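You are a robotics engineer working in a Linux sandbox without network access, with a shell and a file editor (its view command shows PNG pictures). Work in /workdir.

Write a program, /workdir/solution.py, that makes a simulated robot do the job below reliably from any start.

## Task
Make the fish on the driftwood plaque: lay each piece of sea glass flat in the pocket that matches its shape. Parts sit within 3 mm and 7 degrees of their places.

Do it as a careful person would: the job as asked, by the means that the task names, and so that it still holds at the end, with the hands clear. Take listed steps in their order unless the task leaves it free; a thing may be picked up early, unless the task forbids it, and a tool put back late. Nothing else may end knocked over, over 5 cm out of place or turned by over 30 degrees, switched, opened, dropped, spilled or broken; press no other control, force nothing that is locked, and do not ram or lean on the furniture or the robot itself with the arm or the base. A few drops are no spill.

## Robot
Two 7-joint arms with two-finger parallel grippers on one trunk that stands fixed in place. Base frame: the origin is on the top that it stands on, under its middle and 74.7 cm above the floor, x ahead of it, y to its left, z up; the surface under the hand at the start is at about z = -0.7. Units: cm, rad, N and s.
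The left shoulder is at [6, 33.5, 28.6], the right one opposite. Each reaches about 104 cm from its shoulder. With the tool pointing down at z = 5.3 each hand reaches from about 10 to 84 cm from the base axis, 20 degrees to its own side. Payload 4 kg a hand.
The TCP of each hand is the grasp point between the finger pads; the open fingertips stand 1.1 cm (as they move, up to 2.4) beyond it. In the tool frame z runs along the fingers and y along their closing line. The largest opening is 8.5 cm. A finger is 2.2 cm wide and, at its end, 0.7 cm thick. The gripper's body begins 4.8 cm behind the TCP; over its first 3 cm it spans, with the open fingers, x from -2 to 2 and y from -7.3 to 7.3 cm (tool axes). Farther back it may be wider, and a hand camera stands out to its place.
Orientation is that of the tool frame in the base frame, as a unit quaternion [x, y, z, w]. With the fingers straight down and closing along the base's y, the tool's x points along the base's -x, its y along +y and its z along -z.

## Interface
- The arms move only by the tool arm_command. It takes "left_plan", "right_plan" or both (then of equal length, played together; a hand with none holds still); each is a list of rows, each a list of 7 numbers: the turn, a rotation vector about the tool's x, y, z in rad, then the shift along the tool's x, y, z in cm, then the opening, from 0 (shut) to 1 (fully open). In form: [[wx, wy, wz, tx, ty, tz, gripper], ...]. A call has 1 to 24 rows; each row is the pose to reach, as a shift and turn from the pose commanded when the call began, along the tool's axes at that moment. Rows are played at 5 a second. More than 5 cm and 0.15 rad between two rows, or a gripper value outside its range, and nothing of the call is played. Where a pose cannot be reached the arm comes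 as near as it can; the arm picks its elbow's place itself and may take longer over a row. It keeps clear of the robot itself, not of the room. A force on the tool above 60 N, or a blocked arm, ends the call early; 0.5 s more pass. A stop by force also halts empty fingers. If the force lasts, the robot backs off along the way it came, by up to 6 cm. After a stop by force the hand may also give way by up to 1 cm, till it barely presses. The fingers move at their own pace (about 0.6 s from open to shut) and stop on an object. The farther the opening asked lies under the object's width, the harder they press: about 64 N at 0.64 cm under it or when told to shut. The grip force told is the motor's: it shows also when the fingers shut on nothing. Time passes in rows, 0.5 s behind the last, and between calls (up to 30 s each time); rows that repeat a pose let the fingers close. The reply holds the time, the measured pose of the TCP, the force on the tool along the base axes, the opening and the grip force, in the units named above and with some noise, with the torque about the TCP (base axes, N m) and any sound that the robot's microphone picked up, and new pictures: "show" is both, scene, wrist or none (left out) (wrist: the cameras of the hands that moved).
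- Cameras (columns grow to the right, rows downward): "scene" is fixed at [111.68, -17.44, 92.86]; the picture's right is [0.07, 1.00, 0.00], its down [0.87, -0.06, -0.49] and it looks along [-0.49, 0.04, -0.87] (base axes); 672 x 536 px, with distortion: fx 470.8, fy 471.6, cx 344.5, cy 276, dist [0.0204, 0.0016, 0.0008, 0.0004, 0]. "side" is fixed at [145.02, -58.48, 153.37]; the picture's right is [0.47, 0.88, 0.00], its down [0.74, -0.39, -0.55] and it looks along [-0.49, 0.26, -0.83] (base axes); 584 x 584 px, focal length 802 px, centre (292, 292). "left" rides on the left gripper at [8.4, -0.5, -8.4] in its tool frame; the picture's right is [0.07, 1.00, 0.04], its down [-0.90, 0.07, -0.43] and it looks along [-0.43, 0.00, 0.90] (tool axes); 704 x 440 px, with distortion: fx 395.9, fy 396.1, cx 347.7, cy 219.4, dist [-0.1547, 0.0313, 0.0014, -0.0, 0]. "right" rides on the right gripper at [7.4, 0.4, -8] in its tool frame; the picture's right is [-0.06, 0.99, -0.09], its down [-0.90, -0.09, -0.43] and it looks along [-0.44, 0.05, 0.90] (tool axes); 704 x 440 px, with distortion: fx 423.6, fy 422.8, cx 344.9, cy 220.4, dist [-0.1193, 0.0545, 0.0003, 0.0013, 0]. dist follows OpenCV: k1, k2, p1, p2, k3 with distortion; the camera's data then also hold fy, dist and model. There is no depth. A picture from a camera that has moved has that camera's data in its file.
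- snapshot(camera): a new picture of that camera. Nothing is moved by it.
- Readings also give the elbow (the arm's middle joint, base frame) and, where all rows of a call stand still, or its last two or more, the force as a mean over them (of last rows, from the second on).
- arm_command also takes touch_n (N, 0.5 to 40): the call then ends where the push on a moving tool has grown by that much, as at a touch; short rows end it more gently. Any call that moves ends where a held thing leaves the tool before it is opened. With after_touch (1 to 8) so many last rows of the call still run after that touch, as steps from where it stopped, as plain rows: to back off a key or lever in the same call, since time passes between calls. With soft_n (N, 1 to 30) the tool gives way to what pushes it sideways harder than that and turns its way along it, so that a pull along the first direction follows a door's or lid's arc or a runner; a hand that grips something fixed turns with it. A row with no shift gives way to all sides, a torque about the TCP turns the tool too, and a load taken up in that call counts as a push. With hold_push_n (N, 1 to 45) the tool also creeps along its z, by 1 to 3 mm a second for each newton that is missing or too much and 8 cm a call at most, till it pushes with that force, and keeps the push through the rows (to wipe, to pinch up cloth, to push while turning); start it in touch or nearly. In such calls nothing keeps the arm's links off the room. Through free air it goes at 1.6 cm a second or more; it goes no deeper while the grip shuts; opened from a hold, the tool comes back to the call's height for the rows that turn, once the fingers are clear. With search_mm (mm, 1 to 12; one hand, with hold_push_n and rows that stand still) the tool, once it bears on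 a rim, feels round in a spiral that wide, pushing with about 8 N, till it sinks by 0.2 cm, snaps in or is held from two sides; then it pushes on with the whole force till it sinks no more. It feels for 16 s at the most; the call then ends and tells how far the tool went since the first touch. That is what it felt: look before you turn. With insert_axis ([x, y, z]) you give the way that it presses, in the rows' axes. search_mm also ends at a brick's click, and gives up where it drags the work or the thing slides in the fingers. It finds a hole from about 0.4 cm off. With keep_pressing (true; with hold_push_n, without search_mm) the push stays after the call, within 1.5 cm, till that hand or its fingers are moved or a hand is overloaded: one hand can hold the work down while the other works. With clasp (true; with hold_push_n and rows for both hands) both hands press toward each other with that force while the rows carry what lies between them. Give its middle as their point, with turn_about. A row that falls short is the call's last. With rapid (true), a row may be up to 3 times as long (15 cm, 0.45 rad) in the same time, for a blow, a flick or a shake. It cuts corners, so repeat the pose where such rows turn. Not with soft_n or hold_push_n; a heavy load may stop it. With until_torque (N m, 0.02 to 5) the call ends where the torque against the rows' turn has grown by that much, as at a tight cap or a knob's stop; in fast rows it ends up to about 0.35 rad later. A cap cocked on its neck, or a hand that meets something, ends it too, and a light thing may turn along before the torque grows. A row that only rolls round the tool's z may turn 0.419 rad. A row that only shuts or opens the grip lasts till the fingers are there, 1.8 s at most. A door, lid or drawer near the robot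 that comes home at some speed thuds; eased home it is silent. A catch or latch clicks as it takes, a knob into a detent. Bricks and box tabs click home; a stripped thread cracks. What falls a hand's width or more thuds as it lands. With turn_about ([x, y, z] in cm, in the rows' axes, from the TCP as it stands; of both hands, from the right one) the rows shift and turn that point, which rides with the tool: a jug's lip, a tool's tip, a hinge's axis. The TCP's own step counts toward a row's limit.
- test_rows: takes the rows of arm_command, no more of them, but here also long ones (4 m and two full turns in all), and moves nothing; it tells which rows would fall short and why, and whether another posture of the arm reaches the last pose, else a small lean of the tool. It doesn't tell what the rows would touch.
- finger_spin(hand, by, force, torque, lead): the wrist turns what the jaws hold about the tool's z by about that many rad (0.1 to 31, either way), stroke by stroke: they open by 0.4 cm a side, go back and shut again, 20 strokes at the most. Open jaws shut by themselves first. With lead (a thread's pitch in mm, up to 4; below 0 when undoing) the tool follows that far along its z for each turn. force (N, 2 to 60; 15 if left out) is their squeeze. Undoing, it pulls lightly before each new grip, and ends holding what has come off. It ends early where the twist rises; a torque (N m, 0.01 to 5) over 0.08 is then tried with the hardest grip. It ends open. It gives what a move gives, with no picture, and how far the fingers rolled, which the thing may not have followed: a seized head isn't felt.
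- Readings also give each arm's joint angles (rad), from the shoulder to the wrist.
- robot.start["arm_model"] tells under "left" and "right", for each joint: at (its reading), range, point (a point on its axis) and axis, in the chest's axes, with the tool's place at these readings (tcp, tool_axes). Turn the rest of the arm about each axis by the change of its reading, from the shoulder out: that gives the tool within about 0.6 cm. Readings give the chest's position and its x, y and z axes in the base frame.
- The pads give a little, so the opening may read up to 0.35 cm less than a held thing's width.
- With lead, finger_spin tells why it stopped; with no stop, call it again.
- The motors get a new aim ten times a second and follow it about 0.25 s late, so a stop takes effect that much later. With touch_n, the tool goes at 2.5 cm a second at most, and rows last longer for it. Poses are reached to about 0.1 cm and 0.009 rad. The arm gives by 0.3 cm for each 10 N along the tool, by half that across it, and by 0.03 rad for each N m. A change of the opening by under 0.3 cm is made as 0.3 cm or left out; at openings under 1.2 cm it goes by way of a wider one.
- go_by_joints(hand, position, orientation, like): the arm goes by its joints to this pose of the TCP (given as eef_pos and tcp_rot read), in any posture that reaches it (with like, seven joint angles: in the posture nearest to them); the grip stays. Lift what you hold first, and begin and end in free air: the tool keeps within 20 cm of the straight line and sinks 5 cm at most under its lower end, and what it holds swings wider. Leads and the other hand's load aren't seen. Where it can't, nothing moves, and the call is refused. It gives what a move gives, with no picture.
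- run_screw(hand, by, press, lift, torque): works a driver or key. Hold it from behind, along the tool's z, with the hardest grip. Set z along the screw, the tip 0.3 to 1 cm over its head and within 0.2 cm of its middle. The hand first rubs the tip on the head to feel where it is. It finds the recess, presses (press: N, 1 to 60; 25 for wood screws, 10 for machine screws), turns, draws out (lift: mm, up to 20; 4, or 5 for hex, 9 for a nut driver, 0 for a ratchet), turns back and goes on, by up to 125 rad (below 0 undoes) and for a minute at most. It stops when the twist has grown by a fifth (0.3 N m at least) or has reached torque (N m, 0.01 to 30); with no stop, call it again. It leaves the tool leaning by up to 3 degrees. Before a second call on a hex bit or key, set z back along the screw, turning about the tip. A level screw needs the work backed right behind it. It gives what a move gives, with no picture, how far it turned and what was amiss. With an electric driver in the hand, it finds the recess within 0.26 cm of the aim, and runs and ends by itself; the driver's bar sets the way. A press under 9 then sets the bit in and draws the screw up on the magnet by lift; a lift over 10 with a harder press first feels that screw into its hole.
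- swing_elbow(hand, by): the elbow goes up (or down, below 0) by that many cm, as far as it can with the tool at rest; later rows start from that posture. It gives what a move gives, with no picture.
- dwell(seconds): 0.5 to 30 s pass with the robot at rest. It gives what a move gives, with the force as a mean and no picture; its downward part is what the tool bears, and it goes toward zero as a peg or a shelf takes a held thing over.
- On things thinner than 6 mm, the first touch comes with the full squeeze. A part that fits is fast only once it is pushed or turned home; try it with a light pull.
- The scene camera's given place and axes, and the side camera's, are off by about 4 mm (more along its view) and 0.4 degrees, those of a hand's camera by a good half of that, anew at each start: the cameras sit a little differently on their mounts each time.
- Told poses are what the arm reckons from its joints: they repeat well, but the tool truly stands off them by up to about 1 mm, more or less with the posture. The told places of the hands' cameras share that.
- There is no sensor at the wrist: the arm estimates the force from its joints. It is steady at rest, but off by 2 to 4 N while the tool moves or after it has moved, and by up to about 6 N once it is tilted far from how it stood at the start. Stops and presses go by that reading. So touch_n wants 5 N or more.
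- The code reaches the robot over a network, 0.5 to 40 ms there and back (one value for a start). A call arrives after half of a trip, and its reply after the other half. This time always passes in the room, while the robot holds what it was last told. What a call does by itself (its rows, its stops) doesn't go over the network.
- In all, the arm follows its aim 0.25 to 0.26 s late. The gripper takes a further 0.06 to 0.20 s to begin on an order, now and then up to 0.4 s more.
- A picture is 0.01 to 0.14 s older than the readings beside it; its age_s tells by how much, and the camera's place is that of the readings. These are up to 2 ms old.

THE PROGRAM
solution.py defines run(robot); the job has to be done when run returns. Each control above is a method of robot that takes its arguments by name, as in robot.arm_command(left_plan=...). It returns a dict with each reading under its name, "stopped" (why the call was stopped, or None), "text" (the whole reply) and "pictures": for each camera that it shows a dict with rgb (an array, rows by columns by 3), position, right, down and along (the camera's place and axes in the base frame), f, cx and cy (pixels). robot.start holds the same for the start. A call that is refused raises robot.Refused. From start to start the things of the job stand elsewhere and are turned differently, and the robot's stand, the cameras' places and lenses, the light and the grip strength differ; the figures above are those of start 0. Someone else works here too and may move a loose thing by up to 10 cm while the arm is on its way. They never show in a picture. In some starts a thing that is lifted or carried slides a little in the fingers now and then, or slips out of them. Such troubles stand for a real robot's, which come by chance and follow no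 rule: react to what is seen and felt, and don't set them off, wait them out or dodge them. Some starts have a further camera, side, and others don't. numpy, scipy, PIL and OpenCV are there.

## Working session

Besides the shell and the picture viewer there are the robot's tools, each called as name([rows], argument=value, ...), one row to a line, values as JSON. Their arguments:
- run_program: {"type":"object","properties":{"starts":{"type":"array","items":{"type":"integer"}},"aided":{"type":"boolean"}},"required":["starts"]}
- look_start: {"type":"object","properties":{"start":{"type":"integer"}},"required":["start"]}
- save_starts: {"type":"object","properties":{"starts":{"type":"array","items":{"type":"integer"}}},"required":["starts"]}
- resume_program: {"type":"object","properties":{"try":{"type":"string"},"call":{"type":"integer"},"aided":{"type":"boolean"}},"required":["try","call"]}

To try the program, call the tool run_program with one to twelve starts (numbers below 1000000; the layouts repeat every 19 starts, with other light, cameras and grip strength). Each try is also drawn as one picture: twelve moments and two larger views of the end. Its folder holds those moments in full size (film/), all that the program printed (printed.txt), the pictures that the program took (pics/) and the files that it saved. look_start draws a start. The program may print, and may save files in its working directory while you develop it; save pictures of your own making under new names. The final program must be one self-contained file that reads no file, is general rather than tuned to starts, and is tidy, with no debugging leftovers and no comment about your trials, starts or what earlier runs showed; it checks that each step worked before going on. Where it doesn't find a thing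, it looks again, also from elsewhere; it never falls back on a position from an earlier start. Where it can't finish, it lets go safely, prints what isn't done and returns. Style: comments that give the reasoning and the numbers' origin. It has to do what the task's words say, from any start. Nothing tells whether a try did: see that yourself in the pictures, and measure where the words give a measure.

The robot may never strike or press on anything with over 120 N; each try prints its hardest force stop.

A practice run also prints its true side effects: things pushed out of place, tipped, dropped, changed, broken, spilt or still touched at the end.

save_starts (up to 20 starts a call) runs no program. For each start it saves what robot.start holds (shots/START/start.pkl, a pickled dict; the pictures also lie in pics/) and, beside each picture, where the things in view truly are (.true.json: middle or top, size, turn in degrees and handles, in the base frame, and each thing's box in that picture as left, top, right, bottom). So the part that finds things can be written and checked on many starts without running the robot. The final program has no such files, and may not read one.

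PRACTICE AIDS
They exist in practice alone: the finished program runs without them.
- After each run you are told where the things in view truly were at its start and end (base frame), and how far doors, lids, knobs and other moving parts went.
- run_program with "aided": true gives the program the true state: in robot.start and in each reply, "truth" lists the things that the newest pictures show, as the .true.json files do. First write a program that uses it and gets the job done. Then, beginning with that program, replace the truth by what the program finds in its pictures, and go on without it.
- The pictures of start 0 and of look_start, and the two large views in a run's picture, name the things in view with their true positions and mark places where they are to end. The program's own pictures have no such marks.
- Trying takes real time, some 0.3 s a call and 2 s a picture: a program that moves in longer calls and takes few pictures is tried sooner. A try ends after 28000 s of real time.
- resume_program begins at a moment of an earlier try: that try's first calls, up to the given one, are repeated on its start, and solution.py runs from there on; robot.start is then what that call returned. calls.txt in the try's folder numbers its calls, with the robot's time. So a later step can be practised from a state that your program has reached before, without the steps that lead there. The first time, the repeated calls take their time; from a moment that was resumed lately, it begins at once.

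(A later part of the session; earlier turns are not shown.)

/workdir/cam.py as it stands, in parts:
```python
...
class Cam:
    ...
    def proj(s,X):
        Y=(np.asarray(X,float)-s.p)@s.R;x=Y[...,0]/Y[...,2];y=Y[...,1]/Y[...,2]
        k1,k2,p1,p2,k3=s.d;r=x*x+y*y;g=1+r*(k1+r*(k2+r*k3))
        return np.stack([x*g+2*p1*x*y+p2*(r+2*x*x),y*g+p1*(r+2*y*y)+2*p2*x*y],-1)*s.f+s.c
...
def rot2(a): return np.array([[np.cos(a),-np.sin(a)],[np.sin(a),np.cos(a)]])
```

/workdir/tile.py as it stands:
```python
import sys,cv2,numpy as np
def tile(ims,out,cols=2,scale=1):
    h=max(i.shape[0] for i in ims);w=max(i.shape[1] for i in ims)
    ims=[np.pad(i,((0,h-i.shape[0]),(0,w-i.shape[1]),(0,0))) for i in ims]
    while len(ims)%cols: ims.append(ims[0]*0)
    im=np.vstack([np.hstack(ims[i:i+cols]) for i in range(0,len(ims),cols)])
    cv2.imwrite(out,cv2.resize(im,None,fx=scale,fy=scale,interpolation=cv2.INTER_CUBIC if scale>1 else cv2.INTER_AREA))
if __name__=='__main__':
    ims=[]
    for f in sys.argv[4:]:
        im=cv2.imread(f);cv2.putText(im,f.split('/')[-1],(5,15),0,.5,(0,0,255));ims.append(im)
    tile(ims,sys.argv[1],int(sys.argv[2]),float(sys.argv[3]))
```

View /workdir/v/a.png

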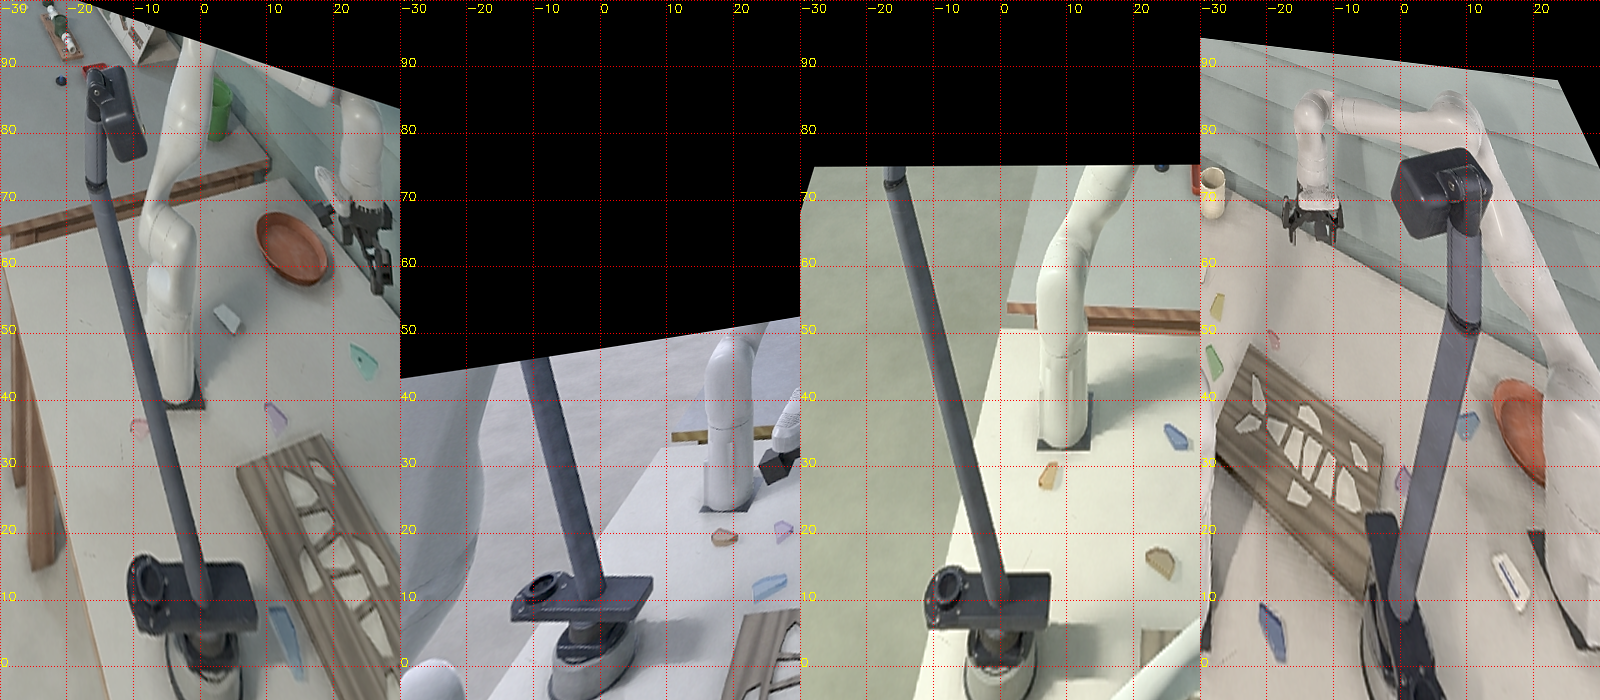

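View /workdir/v/b.png

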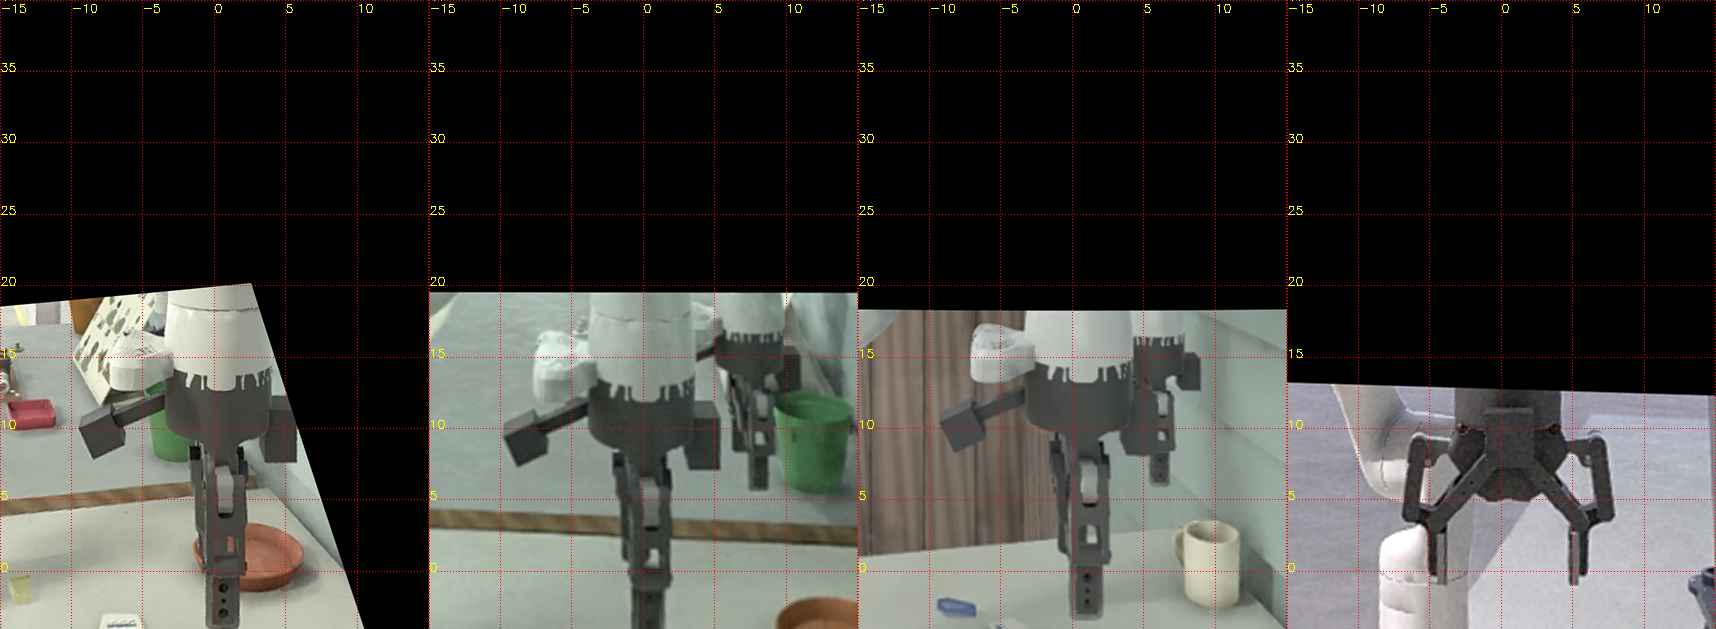

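```bash
cd /workdir; df -h . | tail -1; mkdir -p src; cat > src/kin0.py <<'E'
import numpy as np, pickle, time
from scipy.spatial.transform import Rotation as Rot
X_AXIS, Y_AXIS, Z_AXIS = np.eye(3)
def turn(axis, angle):
    k = np.cross(np.eye(3), axis / np.linalg.norm(axis))
    angle = np.asarray(angle, float)[..., None, None]
    return np.eye(3) + np.sin(angle) * k + (1 - np.cos(angle)) * (k @ k)
def wrap(a): return (a + np.pi) % (2 * np.pi) - np.pi
def down(yaw, pitch=0., roll=0.):
    return turn(Z_AXIS, yaw) @ np.diag([-1., 1, -1]) @ turn(Y_AXIS, pitch) @ turn(X_AXIS, roll)
class Chain:
    def __init__(self, model, chest, axes):
        self.low, self.high = np.array(model["range"]).T
        self.points = chest + np.array(model["point"]) @ axes
        self.axes = np.array(model["axis"]) @ axes
        self.tcp = chest + np.array(model["tcp"]) @ axes
        self.rot = (np.array(model["tool_axes"]) @ axes).T
        self.tcp, self.rot, self.points, self.axes = (a[0] for a in self.forward(-np.array([model["at"]])))
        self.sign = np.sign(self.axes[:, 1] + self.axes[:, 2])
        self.upper, self.fore, self.hand = np.diff([*self.points[[1, 3, 5], 2], self.tcp[2]])
        self.shoulder = np.append(self.points[0, :2], self.points[1, 2])
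    def forward(self, q):
        rot, shift = np.tile(np.eye(3), (len(q), 1, 1)), np.zeros((len(q), 3))
        points, axes = [], []
        for i in range(7):
            points.append(rot @ self.points[i] + shift)
            axes.append(rot @ self.axes[i])
            rot = rot @ turn(self.axes[i], q[:, i])
            shift = points[-1] - rot @ self.points[i]
        return rot @ self.tcp + shift, rot @ self.rot, np.stack(points, 1), np.stack(axes, 1)
    def inverse(self, pos, rot, swivel=0.):
        aim = pos - self.hand * rot[:, :, 2] - self.shoulder
        t3 = np.broadcast_to(swivel, len(pos))
        for _ in range(5):
            c4 = ((aim ** 2).sum(1) - self.upper ** 2 - self.fore ** 2) / (2 * self.upper * self.fore)
            t4 = np.arccos(np.clip(c4, -1, 1))
            vx, vy, vz = self.fore * np.sin(t4) * np.cos(t3), self.fore * np.sin(t4) * np.sin(t3), self.upper + self.fore * np.cos(t4)
            out = np.sqrt(np.maximum(aim[:, 0] ** 2 + aim[:, 1] ** 2 - vy ** 2, 0))
            t2 = np.arctan2(out, aim[:, 2]) - np.arctan2(vx, vz)
            t1 = np.arctan2(aim[:, 1], aim[:, 0]) - np.arctan2(vy, out)
            arm = turn(Z_AXIS, t1) @ turn(Y_AXIS, t2) @ turn(Z_AXIS, t3) @ turn(Y_AXIS, t4)
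            w = arm.transpose(0, 2, 1) @ rot @ self.rot.T
            t5, t7 = np.arctan2(w[:, 1, 2], w[:, 0, 2]), np.arctan2(w[:, 2, 1], -w[:, 2, 0])
            t6 = np.arccos(np.clip(w[:, 2, 2], -1, 1))
            flip = np.abs(t5) > np.pi / 2
            q = wrap(np.stack([t1, t2, t3, t4, t5 + np.pi * flip, np.where(flip, -t6, t6), t7 + np.pi * flip], 1)) * self.sign
            miss = pos - self.forward(q)[0]
            aim = aim + miss
        return q, (np.linalg.norm(miss, axis=1) < .1) & ((q > self.low + .05) & (q < self.high - .05)).all(1)
E
cat > src/exp1.py <<'E'
def run(robot):
    st=robot.start; log=[st]
    ch={h:Chain(st['arm_model'][h],np.array(st['chest position']),np.array(st['chest axes'])) for h in('left','right')}
    T=st['truth']
    def pose(h): return np.array(st[h+'_eef_pos']),Rot.from_quat(st[h+'_tcp_rot']).as_matrix()
    def rows(h,p,R,g,step=4):
        p0,R0=pose(h)
        d=R0.T@(np.array(p)-p0);w=Rot.from_matrix(R0.T@R).as_rotvec()
        n=int(max(np.linalg.norm(d)/step,np.linalg.norm(w)/.14))+1
        return [list(w*k/n)+list(d*k/n)+[g] for k in range(1,n+1)]
    def err(h,p,R):
        p0,R0=pose(h);return (p0-p).round(2),Rot.from_matrix(R0@R.T).as_rotvec().round(3)
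    def move(h,p,R,g=1,step=4,**kw):
        nonlocal st
        st=robot.arm_command(**{h+'_plan':rows(h,p,R,g,step)},**kw);log.append(st)
        print('move',st['t'],st['stopped'],st[h+'_eef_pos'],*err(h,p,R),st[h+'_contact_force'],st[h+'_finger_gap'])
    def go(h,p,R,pic=False):
        nonlocal st
        q,ok=ch[h].inverse(np.array([p],float),R[None]);t=time.time();t0=st['t'];q0=np.array(st[h+'_joint angles'])
        try: st=robot.go_by_joints(hand=h,position=list(map(float,p)),orientation=Rot.from_matrix(R).as_quat().tolist(),like=q[0].tolist())
        except robot.Refused as e: print('refused',p,ok,e);return
        qq=np.array(st[h+'_joint angles'])
        print('go',h,ok,'%.1f %.1f dq %.2f'%(time.time()-t,st['t']-t0,abs(qq-q0).max()),st['stopped'],(qq-q[0]).round(2),*err(h,p,R),(ch[h].forward(qq[None])[0][0]-pose(h)[0]).round(2),st['text'].split('t: ')[0][:100])
        if pic:
            t=time.time();st=robot.arm_command(**{h+'_plan':[[0,0,0,0,0,0,1]]},show='wrist');log.append(st);print('   pic %.1f'%(time.time()-t),*err(h,p,R),list(st['pictures']))
    pl=np.array([t for t in T if 'plaque' in t['name']][0]['centre'])
    for h,o,s in(('right','left',1),('left','right',-1)):
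        go(o,[36,s*36,35],down(0))
        go(h,pl+[0,0,22],down(0))
        for yaw,pitch,dx,dy,z in[(0,.45,5,0,22),(0,0,2,6,12),(0,.3,6,-6,10),(1.5,0,0,0,16),(-1.5,0,0,0,16),(3.1,0,0,0,16),(3.1,.4,0,6,10),(1.5,.45,2,-3,10),(-1.5,.45,2,3,10)]:
            go(h,pl+[dx,dy,z],down(yaw,pitch),True)
        for t in T:
            c=np.array(t['centre'])
            if 'glass' in t['name'] and 28<np.linalg.norm(c[:2]-ch[h].shoulder[:2])<69 and np.linalg.norm(c[:2]-ch[o].shoulder[:2])>30:
                for yaw,z in((0,6),(1.6,9),(-2.5,6)): 
                    if c[0]>20 or yaw: go(h,c+[0,0,z],down(yaw),True)
        go(h,pl+[0,0,22],down(0))
    h='left'
    go(h,[48,20,6],down(0))
    for g in(1,.75,.5,.25,0):
        move(h,[48,20,3],down(0),g,show='wrist');move(h,[48,20,3],down(0),g,show='wrist');move(h,[48,20,0],down(0),g,step=.2,touch_n=6);move(h,[48,20,3],down(0),g)
    go('right',[30,-55,35],down(0))
    for yaw in(np.pi/2,np.pi,-np.pi/2):
        go(h,[26,-13,12],down(yaw))
        go(h,[20,-18,7],down(yaw))
        for tgt in([6,-33,3],[0,0,3],[-10,-10,3]):
            print(yaw,tgt,robot.test_rows(left_plan=rows(h,tgt,down(yaw),.6,step=1.4))['text'][:700])
    pickle.dump(log,open('log.pkl','wb'))
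E
cat src/kin0.py src/exp1.py > solution.py; python3 -c "
from solution import *
st=pickle.load(open('shots/2/start.pkl','rb'))
for h in('left','right'):
  c=Chain(st['arm_model'][h],np.array(st['chest position']),np.array(st['chest axes']))
  print(c.points.round(2).tolist(),c.axes.round(3).tolist(),c.tcp,c.rot.round(3).tolist(),c.upper,c.fore,c.hand)
  print(c.inverse(np.array([[35,0,5.]]*2),down([0,3.]),.3))
"
```

```text
/dev/vda        252G  1.5G   80G   2% /
[[5.99, 33.0, 15.77], [5.99, 33.54, 28.6], [6.0, 34.17, 49.64], [6.0, 33.54, 70.68], [6.01, 32.9, 91.52], [6.01, 32.89, 102.1], [6.01, 32.87, 118.84]] [[0.0, 0.0, -1.0], [0.0, 1.0, 0.0], [0.0, 0.0, 1.0], [0.0, 1.0, -0.0], [0.0, -0.0, 1.0], [0.001, 1.0, 0.0], [0.0, -0.0, 1.0]] [  6.01059239  32.87084486 133.05477316] [[-1.0, -0.001, 0.0], [0.001, -1.0, -0.0], [-0.0, -0.0, 1.0]] 42.07705077147141 31.427712431140804 30.95000995920512
(array([[ 1.05061719,  0.67447555,  0.3       ,  1.87642738, -0.31550775,
         0.63677366,  2.58535061],
       [ 1.05063692,  0.67456125,  0.3       ,  1.8762198 , -0.31552803,
         0.63710037, -0.41481158]]), array([ True,  True]))
[[5.97, -33.0, 15.77], [5.97, -33.54, 28.6], [5.97, -34.18, 49.64], [5.97, -33.54, 70.68], [5.97, -32.91, 91.52], [5.98, -32.88, 102.12], [5.97, -32.87, 118.86]] [[0.0, 0.0, 1.0], [0.0, 1.0, 0.0], [-0.0, -0.0, -1.0], [0.0, 1.0, -0.0], [0.0, -0.0, -1.0], [0.0, 1.0, -0.0], [-0.0, -0.0, -1.0]] [  5.96693723 -32.869147   133.06541024] [[-1.0, -0.001, 0.0], [0.001, -1.0, 0.0], [0.0, 0.0, 1.0]] 42.08268028449691 31.43273532035714 30.949994632433587
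(array([[ 0.64391196,  0.69308717, -0.3       ,  1.8585518 ,  0.32272782,
         0.6374391 ,  2.00100098],
       [ 0.64427861,  0.69307022, -0.3       ,  1.85859279,  0.32291096,
         0.63748602, -1.28270586]]), array([ True,  True]))
```

run_program(starts=[2], aided=true)

```text
start 2: the program ran to its end; ended at 486 s after 129 calls; force stops 0; side effects: none; picture: runs/004_start2/film.png
truly, at the start (base frame, cm): sea glass piece middle [43.7, -29.6, 0.0], turned -97.0 degrees; sea glass piece middle [50.5, -11.8, 0.0], turned -21.0 degrees; sea glass piece middle [14.9, 2.8, 0.0], turned 179.0 degrees; sea glass piece middle [24.8, -36.6, 0.0], turned 146.0 degrees; sea glass piece middle [57.7, 10.5, 0.0], turned -77.0 degrees; sea glass piece middle [14.2, -18.9, 0.0], turned 56.0 degrees; sea glass piece middle [30.0, 33.1, 0.0], turned 124.0 degrees; sea glass piece middle [24.9, 22.2, 0.0], turned 17.0 degrees; sea glass piece middle [13.3, 24.6, 0.0], turned -150.0 degrees; sea glass piece middle [46.4, 2.4, 0.0], turned -79.0 degrees; pottery shard middle [38.5, 31.1, -0.4], turned -13.0 degrees; driftwood plaque middle [32.2, -4.1, 0.3], turned -88.0 degrees; plant saucer middle [63.7, 34.5, 0.6], turned -137.0 degrees
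truly, at the end (base frame, cm): sea glass piece middle [46.1, -21.7, 0.0], turned -97.0 degrees; sea glass piece middle [50.5, -11.8, 0.0], turned -21.0 degrees; sea glass piece middle [14.9, 2.8, 0.0], turned 179.0 degrees; sea glass piece middle [24.8, -36.6, 0.0], turned 146.0 degrees; sea glass piece middle [57.7, 10.5, 0.0], turned -77.0 degrees; sea glass piece middle [14.2, -18.9, 0.0], turned 56.0 degrees; sea glass piece middle [30.0, 33.1, 0.0], turned 124.0 degrees; sea glass piece middle [24.9, 22.2, 0.0], turned 17.0 degrees; sea glass piece middle [13.3, 24.6, 0.0], turned -150.0 degrees; sea glass piece middle [46.4, 2.4, 0.0], turned -79.0 degrees; driftwood plaque middle [32.2, -4.1, 0.3], turned -88.0 degrees; pottery shard middle [40.6, -40.4, -0.4], turned -106.0 degrees
] [ 0.002 -0.002  0.   ] [-0.06 -0.05  0.04] 
go left [ True] 4.4 7.2 dq 2.25 None [-0.02  0.   -0.02  0.    0.02 -0.   -0.01] [0.02 0.   0.01] [-0.003  0.    -0.003] [ 0.03 -0.01 -0.02] 
go left [ True] 0.7 1.2 dq 0.17 None [ 0.01 -0.    0.02 -0.   -0.01  0.    0.01] [-0.01 -0.04 -0.02] [ 0.     0.    -0.003] [-0.04 -0.03  0.05] 
1.5707963267948966 [6, -33, 3] left hand would fall short: row 6, 7, 8, 9, 10, 11, 12, 13, 14, 15 (row 6: the arm would meet the robot's body; short by 1.3 cm and 0.0 rad; no clear posture reaches the last pose from here)
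1.5707963267948966 [0, 0, 3] left hand would fall short: row 16, 17, 18, 19, 20 (row 16: the arm would meet the robot's body; short by 1.6 cm and 0.0 rad; no clear posture reaches the last pose from here)
1.5707963267948966 [-10, -10, 3] every row is in reach
go left [ True] 3.0 4.9 dq 1.43 None [ 0.   -0.    0.    0.01 -0.01 -0.01  0.01] [-0.01  0.05 -0.03] [-0.006  0.002  0.   ] [-0.06  0.01  0.02] 
go left [ True] 0.8 1.2 dq 0.15 None [ 0.01 -0.    0.01 -0.   -0.01  0.    0.01] [-0.06 -0.01  0.03] [ 0.     0.002 -0.002] [-0.06 -0.01  0.  ] 
3.141592653589793 [6, -33, 3] left hand would fall short: row 8, 9, 10, 11, 12, 13, 14, 15 (row 8: the arm would meet the other arm; short by 0.7 cm and 0.0 rad; no clear posture reaches the last pose from here)
3.141592653589793 [0, 0, 3] left hand would fall short: row 16, 17, 18, 19, 20 (row 16: the arm would meet the robot's body; short by 1.4 cm and 0.0 rad; no clear posture reaches the last pose from here)
3.141592653589793 [-10, -10, 3] every row is in reach
go left [ True] 3.0 4.8 dq 1.42 None [ 0.02 -0.    0.03  0.01 -0.02 -0.01  0.02] [-0.02  0.02 -0.04] [-0.004 -0.001 -0.001] [0.05 0.   0.06] 
go left [ True] 1.0 1.3 dq 0.15 None [ 0.03 -0.    0.04  0.   -0.04 -0.    0.03] [-0.03 -0.02 -0.08] [-0.001 -0.001 -0.001] [-0.   -0.    0.04] 
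-1.5707963267948966 [6, -33, 3] left hand would fall short: row 8, 9, 10, 11, 12, 13, 14, 15 (row 8: the arm would meet the other arm; short by 1.4 cm and 0.0 rad; no clear posture reaches the last pose from here)
-1.5707963267948966 [0, 0, 3] left hand would fall short: row 16, 17, 18, 19, 20 (row 16: the arm would meet the robot's body; short by 1.6 cm and 0.0 rad; no clear posture reaches the last pose from here)
-1.5707963267948966 [-10, -10, 3] left hand would fall short: row 17, 18, 19, 20, 21, 22, 23 (row 17: the arm would meet the robot's body; short by 1.1 cm and 0.0 rad; another posture of the arm reaches the last pose)
```

```bash
cd /workdir; cat runs/004_start2/printed.txt | sed 's/  */ /g' | awk 'NR<32 || NR>85' | cut -c1-420
```

```text
go left [False] 8.3 16.1 dq 5.35 None [ 0.2 -0.01 0.19 0.01 0.01 -0. -0.01] [-0.05 0. 0. ] [ 0.004 -0.004 0. ] [ 0.01 -0. -0.01] 
go right [ True] 1.2 1.6 dq 0.33 None [-0. -0. -0.01 0. 0. -0. -0. ] [-0.05 0.01 -0.06] [-0.002 0. 0. ] [-0.04 0.02 0.04] 
go right [ True] 1.2 2.2 dq 0.49 None [-0.01 -0. -0.02 0. 0.01 -0. -0.01] [-0.02 0.03 -0.05] [-0.002 -0.002 -0.002] [-0.01 -0. 0.04] 
 pic 0.9 [-0.04 0.03 -0.02] [-0.001 -0.002 -0.004] ['right']
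go right [ True] 1.5 2.8 dq 0.71 None [ 0.02 -0. 0.02 0. -0.02 0. 0.01] [ 0. -0. -0.01] [0. 0. 0.] [-0.05 0.01 0.06] 
 pic 1.2 [0.02 0.02 0.01] [0. 0. 0.] ['right']
go right [ True] 1.1 2.0 dq 0.46 None [-0.05 0. -0.08 -0. 0.05 -0.01 -0.05] [ 0. 0.02 -0.01] [ 0.001 0.001 -0.004] [-0.01 0.02 0.05] 
 pic 0.9 [ 0. 0.02 -0.02] [-0.001 0.001 -0.004] ['right']
go right [ True] 8.2 15.6 dq 5.14 None [ 0.03 0. 0.04 -0. -0.02 0. 0.03] [ 0.04 -0.01 -0.04] [-0.001 0.004 0.004] [-0.07 0.03 0.04] 
 pic 1.2 [ 0.04 -0.02 -0.04] [-0.001 0.004 0.004] ['right']
go right [ True] 5.4 10.1 dq 3.25 None [-0.01 -0. -0.02 0. 0.01 -0. -0.01] [ 0. -0.02 -0.06] [ 0.001 0.001 -0.001] [-0.04 0.02 0.06] 
 pic 1.1 [ 0. -0.02 -0.06] [ 0.001 0.001 -0.001] ['right']
go right [ True] 2.8 5.6 dq 1.67 None [ 0. -0. 0. 0. -0.01 -0. 0.01] [ 0.01 0.01 -0.03] [ 0.004 -0. -0. ] [-0.03 0.02 -0.01] 
 pic 1.1 [ 0.01 0. -0.03] [ 0.004 -0. -0. ] ['right']
go right [ True] 2.0 3.5 dq 0.97 None [ 0.02 -0. 0.02 -0. -0.02 -0.01 0.02] [0. 0.05 0.02] [0. 0.001 0.001] [-0.06 0.01 0.06] 
 pic 1.0 [0.01 0.03 0.02] [0. 0.001 0.001] ['right']
go right [ True] 1.7 3.2 dq 0.86 None [ 0.02 -0. 0.03 0. -0.02 -0.01 0.02] [-0.03 0.04 -0.01] [ 0. -0.003 0.002] [-0.02 0.01 0. ] 
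 pic 1.4 [-0.04 0.03 -0.03] [ 0.002 -0.001 0.001] ['right']
go right [ True] 7.2 14.3 dq 4.68 None [ 0.01 -0. 0.02 -0. -0. 0.01 -0. ] [-0.01 -0.02 -0.01] [-0.002 0.005 -0.003] [0.04 0.03 0.08] 
 pic 1.3 [-0.01 -0.02 -0.01] [-0.002 0.002 -0.004] ['right']
go right [False] 2.1 4.1 dq 1.15 None [-0.1 0.01 -0.14 0. 0.15 0. -0.14] [0. 0. 0.03] [ 0. -0.002 0. ] [-0.13 -0.01 -0.01] 
 pic 0.9 [-0.02 0. 0.02] [ 0. -0.004 0. ] ['right']
go right [ True] 6.9 13.7 dq 4.50 None [ 0.02 -0. 0.04 0. -0.03 0. 0.04] [ 0.01 -0.01 -0.01] [0.001 0.001 0.002] [ 0.03 -0.03 0.04] 
 pic 1.1 [ 0.01 -0.01 -0.02] [0.001 0.001 0.002] ['right']
go right [ True] 3.5 6.9 dq 2.14 None [-0. -0. -0. 0. 0. -0. -0.01] [-0.03 -0.03 -0.01] [ 0. 0. -0.001] [-0.02 -0.03 0. ] 
 pic 1.1 [-0.02 -0.03 0. ] [ 0. 0. -0.001] ['right']
go right [ True] 3.4 6.8 dq 2.11 None [-0.03 0. -0.05 -0. 0.05 0. -0.04] [-0.02 -0.01 -0.02] [-0.002 0.002 -0.004] [-0.07 -0.07 -0.03] 
 pic 1.0 [-0.01 -0.02 0. ] [-0.002 0.002 -0.006] ['right']
go right [ True] 6.8 14.1 dq 4.61 None [ 0.03 -0. 0.04 0.01 -0.03 -0.01 0.03] [-0.03 0.04 -0.01] [ 0. -0.003 0.002] [-0.04 -0.04 -0.05] 
 pic 1.1 [-0.02 0.03 -0.01] [ 0. -0.003 0.002] ['right']
go right [ True] 3.6 6.9 dq 2.14 None [-0.01 0. -0.02 -0. 0.02 0. -0.02] [0.04 0. 0.03] [-0.001 0.002 -0.001] [ 0.01 -0.05 0.02] 
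go left [ True] 5.6 10.8 dq 3.49 None [-0.04 0. -0.06 0. 0.06 -0. -0.05] [ 0.06 0.03 -0.01] [-0.004 -0.002 0.002] [-0.04 -0.06 0.05] 
 pic 1.2 [ 0.05 0.03 -0.03] [-0.004 -0.002 0.002] ['left']
go left [ True] 2.9 5.3 dq 1.55 None [ 0. -0. 0. -0. -0. 0. -0.] [-0.01 0.03 0.03] [0. 0. 0.002] [ 0. -0.08 0.01] 
 pic 0.9 [-0.02 0.04 0. ] [0. 0. 0.002] ['left']
go left [ True] 3.7 6.9 dq 2.15 None [ 0.02 -0. 0.03 0. -0.03 -0. 0.03] [-0.01 -0.04 -0.01] [-0.002 -0.001 -0.003] [-0.07 -0.01 -0.01] 
 pic 0.9 [ 0. -0.04 0. ] [-0.002 -0.001 -0.003] ['left']
go left [ True] 5.8 10.7 dq 3.43 None [-0.02 -0. -0.03 0.01 0.02 -0.01 -0.02] [-0.02 0.04 -0.03] [-0.002 -0.004 0.002] [-0.01 0.01 0.04] 
go left [ True] 1.6 2.5 dq 0.66 None [-0.02 0. -0.03 0. 0.03 -0. -0.03] [ 0.02 -0.02 -0.03] [ 0. -0.002 0.002] [-0.02 0.04 -0.02] 
move 435.3 None [47.98, 20.03, 2.99] [-0.02 0.03 -0.01] [ 0.002 -0.002 0. ] [-0.5, 1.2, -0.3] 8.52
move 436.1 None [48.03, 19.95, 3.02] [ 0.03 -0.05 0.02] [-0.004 0.006 0.002] [-0.7, 1.1, -1.7] 8.52
move 440.0 stopped in row 16 (left hand): the force on the tool changed by as much as was asked; the commanded pose now lies on the row's line, as far along as the tool got [47.98, 20.03, 0.33] [-0.02 0.03 0.33] [0. 0. 0.] [-1.2, 1.1, 0.2] 8.52
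move 440.7 None [47.92, 19.97, 3.0] [-0.08 -0.03 0. ] [ 0. -0.002 0. ] [-0.7, 0.0, -1.5] 8.52
move 441.9 None [48.03, 20.03, 3.0] [0.03 0.03 0. ] [ 0. -0.002 0. ] [-1.0, 0.2, -1.0] 6.44
move 442.7 None [48.02, 20.03, 3.0] [0.02 0.03 0. ] [ 0. -0.002 0. ] [-1.0, 0.2, -1.3] 6.44
move 445.9 stopped in row 14 (left hand): the force on the tool changed by as much as was asked; the commanded pose now lies on the row's line, as far along as the tool got [47.94, 20.02, 1.04] [-0.06 0.02 1.04] [0. 0. 0.] [1.1, 0.9, 0.1] 6.44
move 446.6 None [48.09, 19.97, 3.03] [ 0.09 -0.03 0.03] [ 0. -0.004 0. ] [0.0, 1.6, -2.8] 6.44
move 447.9 None [47.98, 20.01, 2.91] [-0.02 0.01 -0.09] [0.004 0.008 0. ] [0.6, 1.6, -2.3] 4.23
move 448.6 None [48.0, 20.0, 3.02] [0. 0. 0.02] [ 0. -0.004 0. ] [0.6, 1.9, -1.5] 4.23
move 451.1 stopped in row 10 (left hand): the force on the tool changed by as much as was asked; the commanded pose now lies on the row's line, as far along as the tool got [48.01, 20.0, 1.49] [0.01 0. 1.49] [ 0. -0.002 0. ] [-0.6, 2.1, 0.1] 4.23
move 451.9 None [47.98, 20.08, 2.95] [-0.02 0.08 -0.05] [-0.004 0.006 0. ] [-0.5, 3.0, -2.1] 4.23
move 453.1 None [48.03, 19.97, 3.02] [ 0.03 -0.03 0.02] [ 0. -0.004 -0.006] [0.5, 3.1, -0.7] 2.12
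move 453.8 None [48.02, 19.96, 3.0] [ 0.02 -0.04 0. ] [ 0. -0.004 0.004] [0.5, 3.3, -0.9] 2.12
move 456.3 stopped in row 10 (left hand): the force on the tool changed by as much as was asked; the commanded pose now lies on the row's line, as far along as the tool got [48.0, 19.96, 1.66] [ 0. -0.04 1.66] [0.004 0.006 0.002] [0.1, 2.8, -0.7] 2.12
move 457.0 None [47.97, 20.03, 3.03] [-0.03 0.03 0.03] [-0.006 0. 0.002] [-0.4, 1.7, -3.2] 2.12
move 458.2 None [47.99, 20.01, 2.92] [-0.01 0.01 -0.08] [ 0.006 -0.004 -0.006] [-0.5, 0.8, -1.3] 0.0
move 458.9 None [47.91, 19.99, 3.02] [-0.09 -0.01 0.02] [-0.004 0.002 0.004] [-0.7, 0.3, -1.3] 0.0
move 461.5 stopped in row 10 (left hand): the force on the tool changed by as much as was asked; the commanded pose now lies on the row's line, as far along as the tool got [48.02, 20.02, 1.62] [0.02 0.02 1.62] [-0.002 0.002 0.002] [-0.9, 2.1, -0.8] 0.0
move 462.2 None [48.0, 19.94, 3.02] [ 0. -0.06 0.02] [-0.002 0. 0.002] [-0.9, 1.9, -2.4] 0.0
go right [ True] 1.9 2.9 dq 0.80 None [ 0.1 -0. 0.1 0. -0. 0. 0.01] [-0.03 -0.03 0.03] [ 0.002 -0.002 0. ] [-0.06 -0.05 0.04] 
go left [ True] 4.4 7.2 dq 2.25 None [-0.02 0. -0.02 0. 0.02 -0. -0.01] [0.02 0. 0.01] [-0.003 0. -0.003] [ 0.03 -0.01 -0.02] 
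go left [ True] 0.7 1.2 dq 0.17 None [ 0.01 -0. 0.02 -0. -0.01 0. 0.01] [-0.01 -0.04 -0.02] [ 0. 0. -0.003] [-0.04 -0.03 0.05] 
1.5707963267948966 [6, -33, 3] left hand would fall short: row 6, 7, 8, 9, 10, 11, 12, 13, 14, 15 (row 6: the arm would meet the robot's body; short by 1.3 cm and 0.0 rad; no clear posture reaches the last pose from here)
1.5707963267948966 [0, 0, 3] left hand would fall short: row 16, 17, 18, 19, 20 (row 16: the arm would meet the robot's body; short by 1.6 cm and 0.0 rad; no clear posture reaches the last pose from here)
1.5707963267948966 [-10, -10, 3] every row is in reach
go left [ True] 3.0 4.9 dq 1.43 None [ 0. -0. 0. 0.01 -0.01 -0.01 0.01] [-0.01 0.05 -0.03] [-0.006 0.002 0. ] [-0.06 0.01 0.02] 
go left [ True] 0.8 1.2 dq 0.15 None [ 0.01 -0. 0.01 -0. -0.01 0. 0.01] [-0.06 -0.01 0.03] [ 0. 0.002 -0.002] [-0.06 -0.01 0. ] 
3.141592653589793 [6, -33, 3] left hand would fall short: row 8, 9, 10, 11, 12, 13, 14, 15 (row 8: the arm would meet the other arm; short by 0.7 cm and 0.0 rad; no clear posture reaches the last pose from here)
3.141592653589793 [0, 0, 3] left hand would fall short: row 16, 17, 18, 19, 20 (row 16: the arm would meet the robot's body; short by 1.4 cm and 0.0 rad; no clear posture reaches the last pose from here)
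3.141592653589793 [-10, -10, 3] every row is in reach
go left [ True] 3.0 4.8 dq 1.42 None [ 0.02 -0. 0.03 0.01 -0.02 -0.01 0.02] [-0.02 0.02 -0.04] [-0.004 -0.001 -0.001] [0.05 0. 0.06] 
go left [ True] 1.0 1.3 dq 0.15 None [ 0.03 -0. 0.04 0. -0.04 -0. 0.03] [-0.03 -0.02 -0.08] [-0.001 -0.001 -0.001] [-0. -0. 0.04] 
-1.5707963267948966 [6, -33, 3] left hand would fall short: row 8, 9, 10, 11, 12, 13, 14, 15 (row 8: the arm would meet the other arm; short by 1.4 cm and 0.0 rad; no clear posture reaches the last pose from here)
-1.5707963267948966 [0, 0, 3] left hand would fall short: row 16, 17, 18, 19, 20 (row 16: the arm would meet the robot's body; short by 1.6 cm and 0.0 rad; no clear posture reaches the last pose from here)
-1.5707963267948966 [-10, -10, 3] left hand would fall short: row 17, 18, 19, 20, 21, 22, 23 (row 17: the arm would meet the robot's body; short by 1.1 cm and 0.0 rad; another posture of the arm reaches the last pose)
```

```bash
cd /workdir; cat > ba.py <<'E'
import pickle,cv2,numpy as np
from cam import *
from scipy.optimize import least_squares
from scipy.ndimage import gaussian_filter1d
from tile import tile
L=pickle.load(open('runs/004_start2/log.pkl','rb'))
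V={h:[l for l in L[1:] if h in l['pictures']] for h in('right','left')}
views=[(i,l['pictures'][h]) for i,h in enumerate(('right','left')) for l in V[h][:9]]
P0=[[[-9.25,-2.2],[-8.83,0.55],[-9.45,2.7],[-11.3,2.2],[-13.35,-0.6],[-12.3,-1.7]],
[[-5.0,-2.55],[-6.12,2.97],[-7.72,2.82],[-8.24,-2.3]],
[[-2.75,-2.55],[-1.61,1.22],[-1.9,2.92],[-4.94,3.0],[-4.17,-2.55]],
[[-1.43,-2.35],[1.85,-1.65],[1.22,2.47],[-0.82,2.84]],
[[2.48,2.18],[3.0,-1.42],[6.15,-0.39],[6.35,1.0]],
[[7.7,0.85],[10.25,1.0],[12.15,5.1],[11.2,5.1],[7.8,2.25]],
[[11.94,-4.1],[10.25,-0.85],[7.7,-0.46],[7.8,-1.95],[10.6,-4.3]],
[[1.03,6.22],[-0.7,7.15],[-2.85,6.45],[-4.1,4.85],[0.88,4.55]],
[[-1.0,-6.85],[-1.25,-4.23],[-5.13,-4.39],[-4.42,-5.8]],
[[-11.5,4.45],[-10.2,6.9],[-10.9,7.1],[-13,5.9],[-13.5,4.5]]]
P0=[np.array(p) for p in P0]
P0=[p if cv2.contourArea(p.astype(np.float32),True)>0 else p[::-1] for p in P0]
n=[len(p) for p in P0];off=np.cumsum([0]+n);N=off[-1]
A=np.arange(N);B=np.concatenate([np.roll(np.arange(off[i],off[i+1]),-1) for i in range(10)])
k=1.05
# params: verts, ztop, depth, corr(2x10), edge bias(3)
x=np.r_[np.concatenate(P0).ravel(),1.35,.6,np.zeros(20),0,0,0]
def world(x,e,t,kind):
    v=x[:2*N].reshape(-1,2);p=v[A[e]]*(1-t[:,None])+v[B[e]]*t[:,None]
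    return np.c_[p*k@rot2(np.radians(-88)).T+[32.2,-4.1],x[2*N]-(kind==1)*x[2*N+1]]
def cam(x,v): return Cam(v[1],x[2*N+2+10*v[0]:2*N+12+10*v[0]])
def measure(x,R):
    out=[]
    for v in views:
        c=cam(x,v);g=cv2.GaussianBlur(c.rgb.mean(2),(0,0),.6)
        vv=x[:2*N].reshape(-1,2);ln=np.linalg.norm(vv[A]-vv[B],axis=1)
        e=np.concatenate([[i]*max(3,int(ln[i]/.2)) for i in range(N)]);t=np.concatenate([np.linspace(.3/ln[i],1-.3/ln[i],max(3,int(ln[i]/.2))) for i in range(N)])
        W=world(x,e,t,0);d=world(x,e,t+.01,0)-W;nw=np.c_[d[:,1],-d[:,0],0*t]
        vis=((c.p-W)*nw).sum(1)<0
        gap=c.proj(W)-c.proj(world(x,e,t,1));tg=c.proj(W+d)-c.proj(W);tg/=np.linalg.norm(tg,axis=1)[:,None];nn=np.c_[-tg[:,1],tg[:,0]];gap=(gap*nn).sum(1)
        sel=[~vis,gap>4,gap>4]
        kind=np.concatenate([np.full(s.sum(),i) for i,s in enumerate(sel)]);e,t,nn=[np.concatenate([a[s] for s in sel]) for a in(e,t,nn)]
        uv=c.proj(world(x,e,t,kind));s=np.arange(-R,R+.01,.25)
        Q=uv[:,None]+s[None,:,None]*nn[:,None];pr=map_coordinates(g,[Q[...,1],Q[...,0]],order=1,cval=np.nan)
        gr=gaussian_filter1d(pr,2,axis=1,order=1,mode='nearest')*np.where(kind==2,1,-1)[:,None]
        ok=np.isfinite(gr).all(1)&~((uv[:,1]>270)&((uv[:,0]<240)|(uv[:,0]>470)));gr=np.nan_to_num(gr);j=gr.argmax(1);ok&=(j>0)&(j<len(s)-1)&(gr.max(1)>np.where(kind==2,1.5,4));j=j.clip(1,len(s)-2);i=np.arange(len(j))
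        if R>4: ok&=kind<2
        a,b,cc=gr[i,j-1],gr[i,j],gr[i,j+1];o=s[j]+.25*.5*(a-cc)/(a-2*b+cc-1e-9)
        out.append((e[ok],t[ok],kind[ok],(uv+o[:,None]*nn)[ok],nn[ok]))
    return out
def res(x,M,intr,split=False):
    r=[((cam(x,v).proj(world(x,e,t,kd))-uv)*nn).sum(1)+x[-3:][kd] for v,(e,t,kd,uv,nn) in zip(views,M)]
    if split: return r
    c=x[2*N+2:2*N+22].reshape(2,10)/np.r_[[.5]*3,[.02]*3,np.array([.02,5,5,.05])*intr]
    return np.r_[np.concatenate(r),c.ravel(),x[-3:],(x[:2*N]-np.concatenate(P0).ravel())*.3]
if __name__=='__main__':
  for R,intr in((12,1e-3),(8,1e-3),(5,1e-3),(3,1e-3),(2.5,1e-3),(2.5,1)):
    M=measure(x,R);xo=x;x=least_squares(res,x,args=(M,intr),loss='cauchy',f_scale=R/6,max_nfev=12,x_scale='jac').x
    r=res(x,M,intr,True);print(R,sum(map(len,r)),np.median(abs(np.concatenate(r))).round(3),x[2*N:].round(4).tolist())
  x=xo
  print([np.median(abs(a)).round(2).item() for a in res(x,M,intr,True)])
  for i in range(10):print(x[:2*N].reshape(-1,2)[off[i]:off[i+1]].round(3).tolist())
  pickle.dump((x,off),open('ba.pkl','wb'))
  v=views[2];c=cam(x,v);Z=3;im=cv2.resize(c.rgb[...,::-1],None,fx=Z,fy=Z,interpolation=cv2.INTER_CUBIC)
  for kd in(0,1):
    for t in np.arange(0,1,.1):
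      for p in c.proj(world(x,A,A*0+t,kd)): cv2.circle(im,tuple(((p+.5)*Z).astype(int)),1,(0,255*kd,255),-1)
  cv2.imwrite('v/a.png',im[:1000,200:])
E
time python3 ba.py
```

```text
Traceback (most recent call last):
  File "/workdir/ba.py", line 56, in <module>
    M=measure(x,R);xo=x;x=least_squares(res,x,args=(M,intr),loss='cauchy',f_scale=R/6,max_nfev=12,x_scale='jac').x
  File "/workdir/ba.py", line 36, in measure
    W=world(x,e,t,0);d=world(x,e,t+.01,0)-W;nw=np.c_[d[:,1],-d[:,0],0*t]
  File "/workdir/ba.py", line 28, in world
    return np.c_[p*k@rot2(np.radians(-88)).T+[32.2,-4.1],x[2*N]-(kind==1)*x[2*N+1]]
           ~~~~~^^^^^^^^^^^^^^^^^^^^^^^^^^^^^^^^^^^^^^^^^^^^^^^^^^^^^^^^^^^^^^^^^^^
ValueError: all the input array dimensions except for the concatenation axis must match exactly, but along dimension 0, the array at index 0 has size 650 and the array at index 1 has size 1

real	0m0.875s
user	0m0.647s
sys	0m0.206s
```

View /workdir/v/a.png

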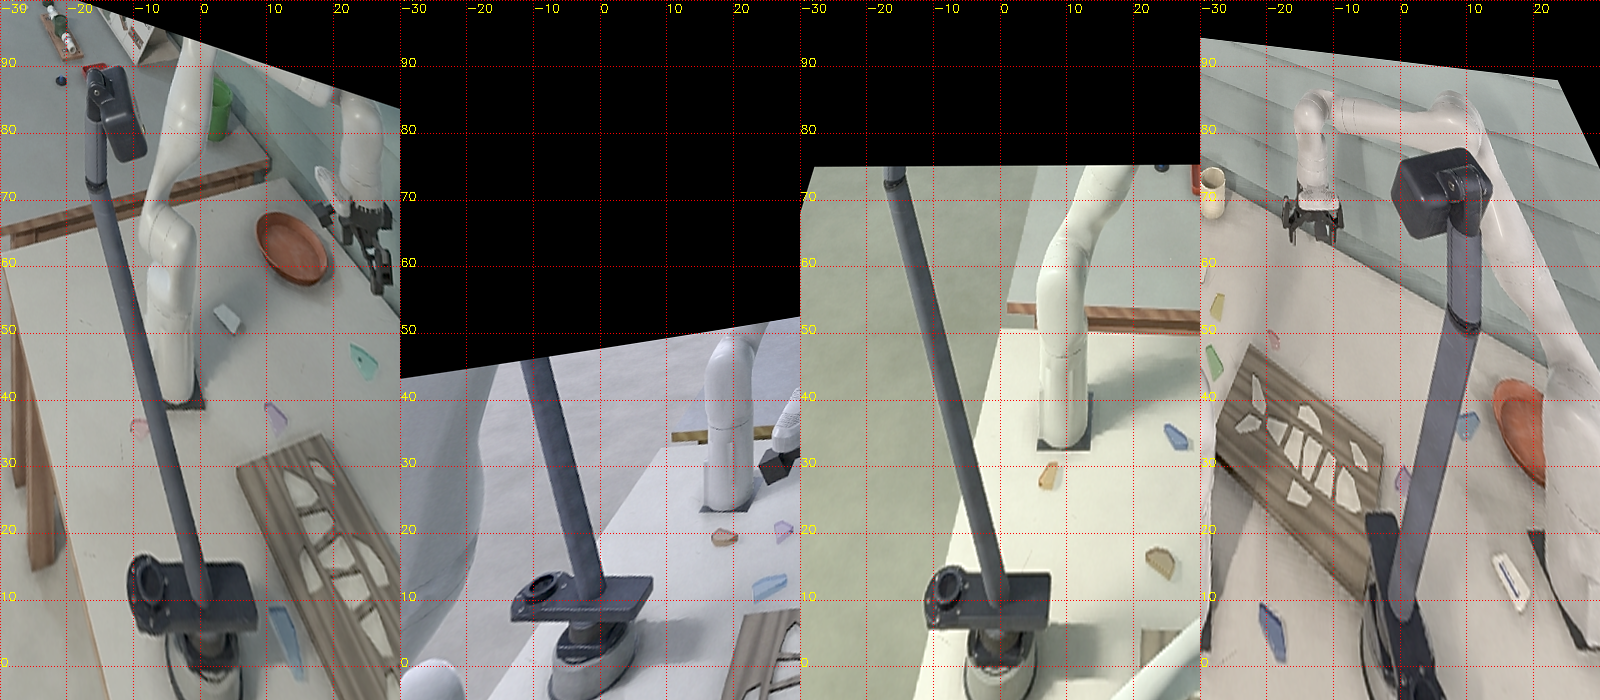

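```bash
cd /workdir; sed -i 's/x\[2\*N\]-(kind==1)\*x\[2\*N+1\]\]/0*t+x[2*N]-(kind==1)*x[2*N+1]]/' ba.py; time python3 ba.py
```

```text
12 5060 0.352 [1.2778, 0.4792, 0.0531, 0.0172, -0.1388, 0.0013, 0.0005, -0.0019, -0.0, 0.0001, 0.0002, -0.0, -0.0482, 0.137, -0.2615, -0.0029, -0.0004, -0.0048, -0.0, -0.0004, 0.0004, 0.0, 0.269, 0.7228, 0.0]
8 4365 0.338 [1.2894, 0.4503, 0.0821, 0.094, -0.1239, 0.0045, -0.0007, -0.0023, -0.0, -0.0, -0.0, 0.0, -0.0715, 0.1992, -0.2511, -0.0004, 0.0004, -0.0049, -0.0, -0.0003, 0.0002, 0.0, -0.3206, -0.0486, 0.0]
5 4189 0.312 [1.3243, 0.4588, 0.0621, 0.1099, -0.1343, 0.005, 0.0002, -0.0019, -0.0, 0.0, -0.0, -0.0, -0.0868, 0.1908, -0.26, -0.0008, 0.0011, -0.0049, -0.0, -0.0002, 0.0001, 0.0, -0.0411, -0.034, 0.0]
3 4747 0.262 [1.3658, 0.4938, 0.0526, 0.071, -0.163, 0.0031, 0.0007, -0.002, -0.0, 0.0, -0.0, -0.0, -0.0819, 0.1691, -0.2671, -0.0018, 0.0008, -0.0047, -0.0, -0.0002, 0.0001, 0.0, -0.0804, -0.1367, 0.1209]
2.5 5376 0.245 [1.3745, 0.4998, 0.0574, 0.0622, -0.1723, 0.0027, 0.0005, -0.0024, -0.0, 0.0, -0.0, -0.0, -0.0833, 0.1604, -0.2763, -0.0022, 0.0008, -0.0052, -0.0, -0.0002, 0.0001, 0.0, -0.094, -0.0568, 0.1334]
2.5 5399 0.227 [1.3386, 0.5207, 0.0758, 0.0473, -0.0127, 0.0046, -0.0002, -0.0014, -0.0066, 0.0707, -0.9866, 0.0008, -0.1265, 0.1706, -0.1738, -0.0034, -0.0018, -0.004, -0.005, -2.0809, 0.8765, 0.0006, -0.2236, 0.1595, 0.1366]
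[0.26, 0.15, 0.32, 0.34, 0.19, 0.15, 0.61, 0.12, 0.47, 0.29, 0.16, 0.27, 0.17, 0.39, 0.39, 0.51, 0.23, 0.2]
[[-9.223, -2.321], [-8.76, 0.413], [-9.393, 2.805], [-11.516, 2.276], [-13.902, -0.862], [-13.014, -1.676]]
[[-4.946, -2.651], [-6.143, 3.113], [-7.901, 2.903], [-8.37, -2.386]]
[[-2.483, -2.639], [-1.553, 0.844], [-1.882, 3.017], [-5.091, 3.117], [-4.184, -2.66]]
[[-1.577, -2.525], [1.958, -1.79], [1.366, 2.519], [-0.915, 2.95]]
[[2.307, 2.375], [2.903, -1.595], [6.363, -0.498], [6.688, 0.939]]
[[7.519, 0.725], [10.352, 0.79], [12.572, 5.318], [11.254, 5.199], [7.692, 2.221]]
[[12.384, -4.472], [10.446, -0.772], [7.496, -0.368], [7.68, -1.885], [10.665, -4.187]]
[[1.25, 6.349], [-0.647, 7.29], [-2.91, 6.569], [-4.374, 4.812], [1.091, 4.464]]
[[-0.927, -7.006], [-1.129, -4.164], [-5.276, -4.286], [-4.575, -5.855]]
[[-11.476, 4.295], [-9.781, 6.942], [-11.001, 7.251], [-13.377, 6.096], [-13.818, 4.666]]
real	0m21.940s
user	0m31.978s
sys	0m0.287s
```

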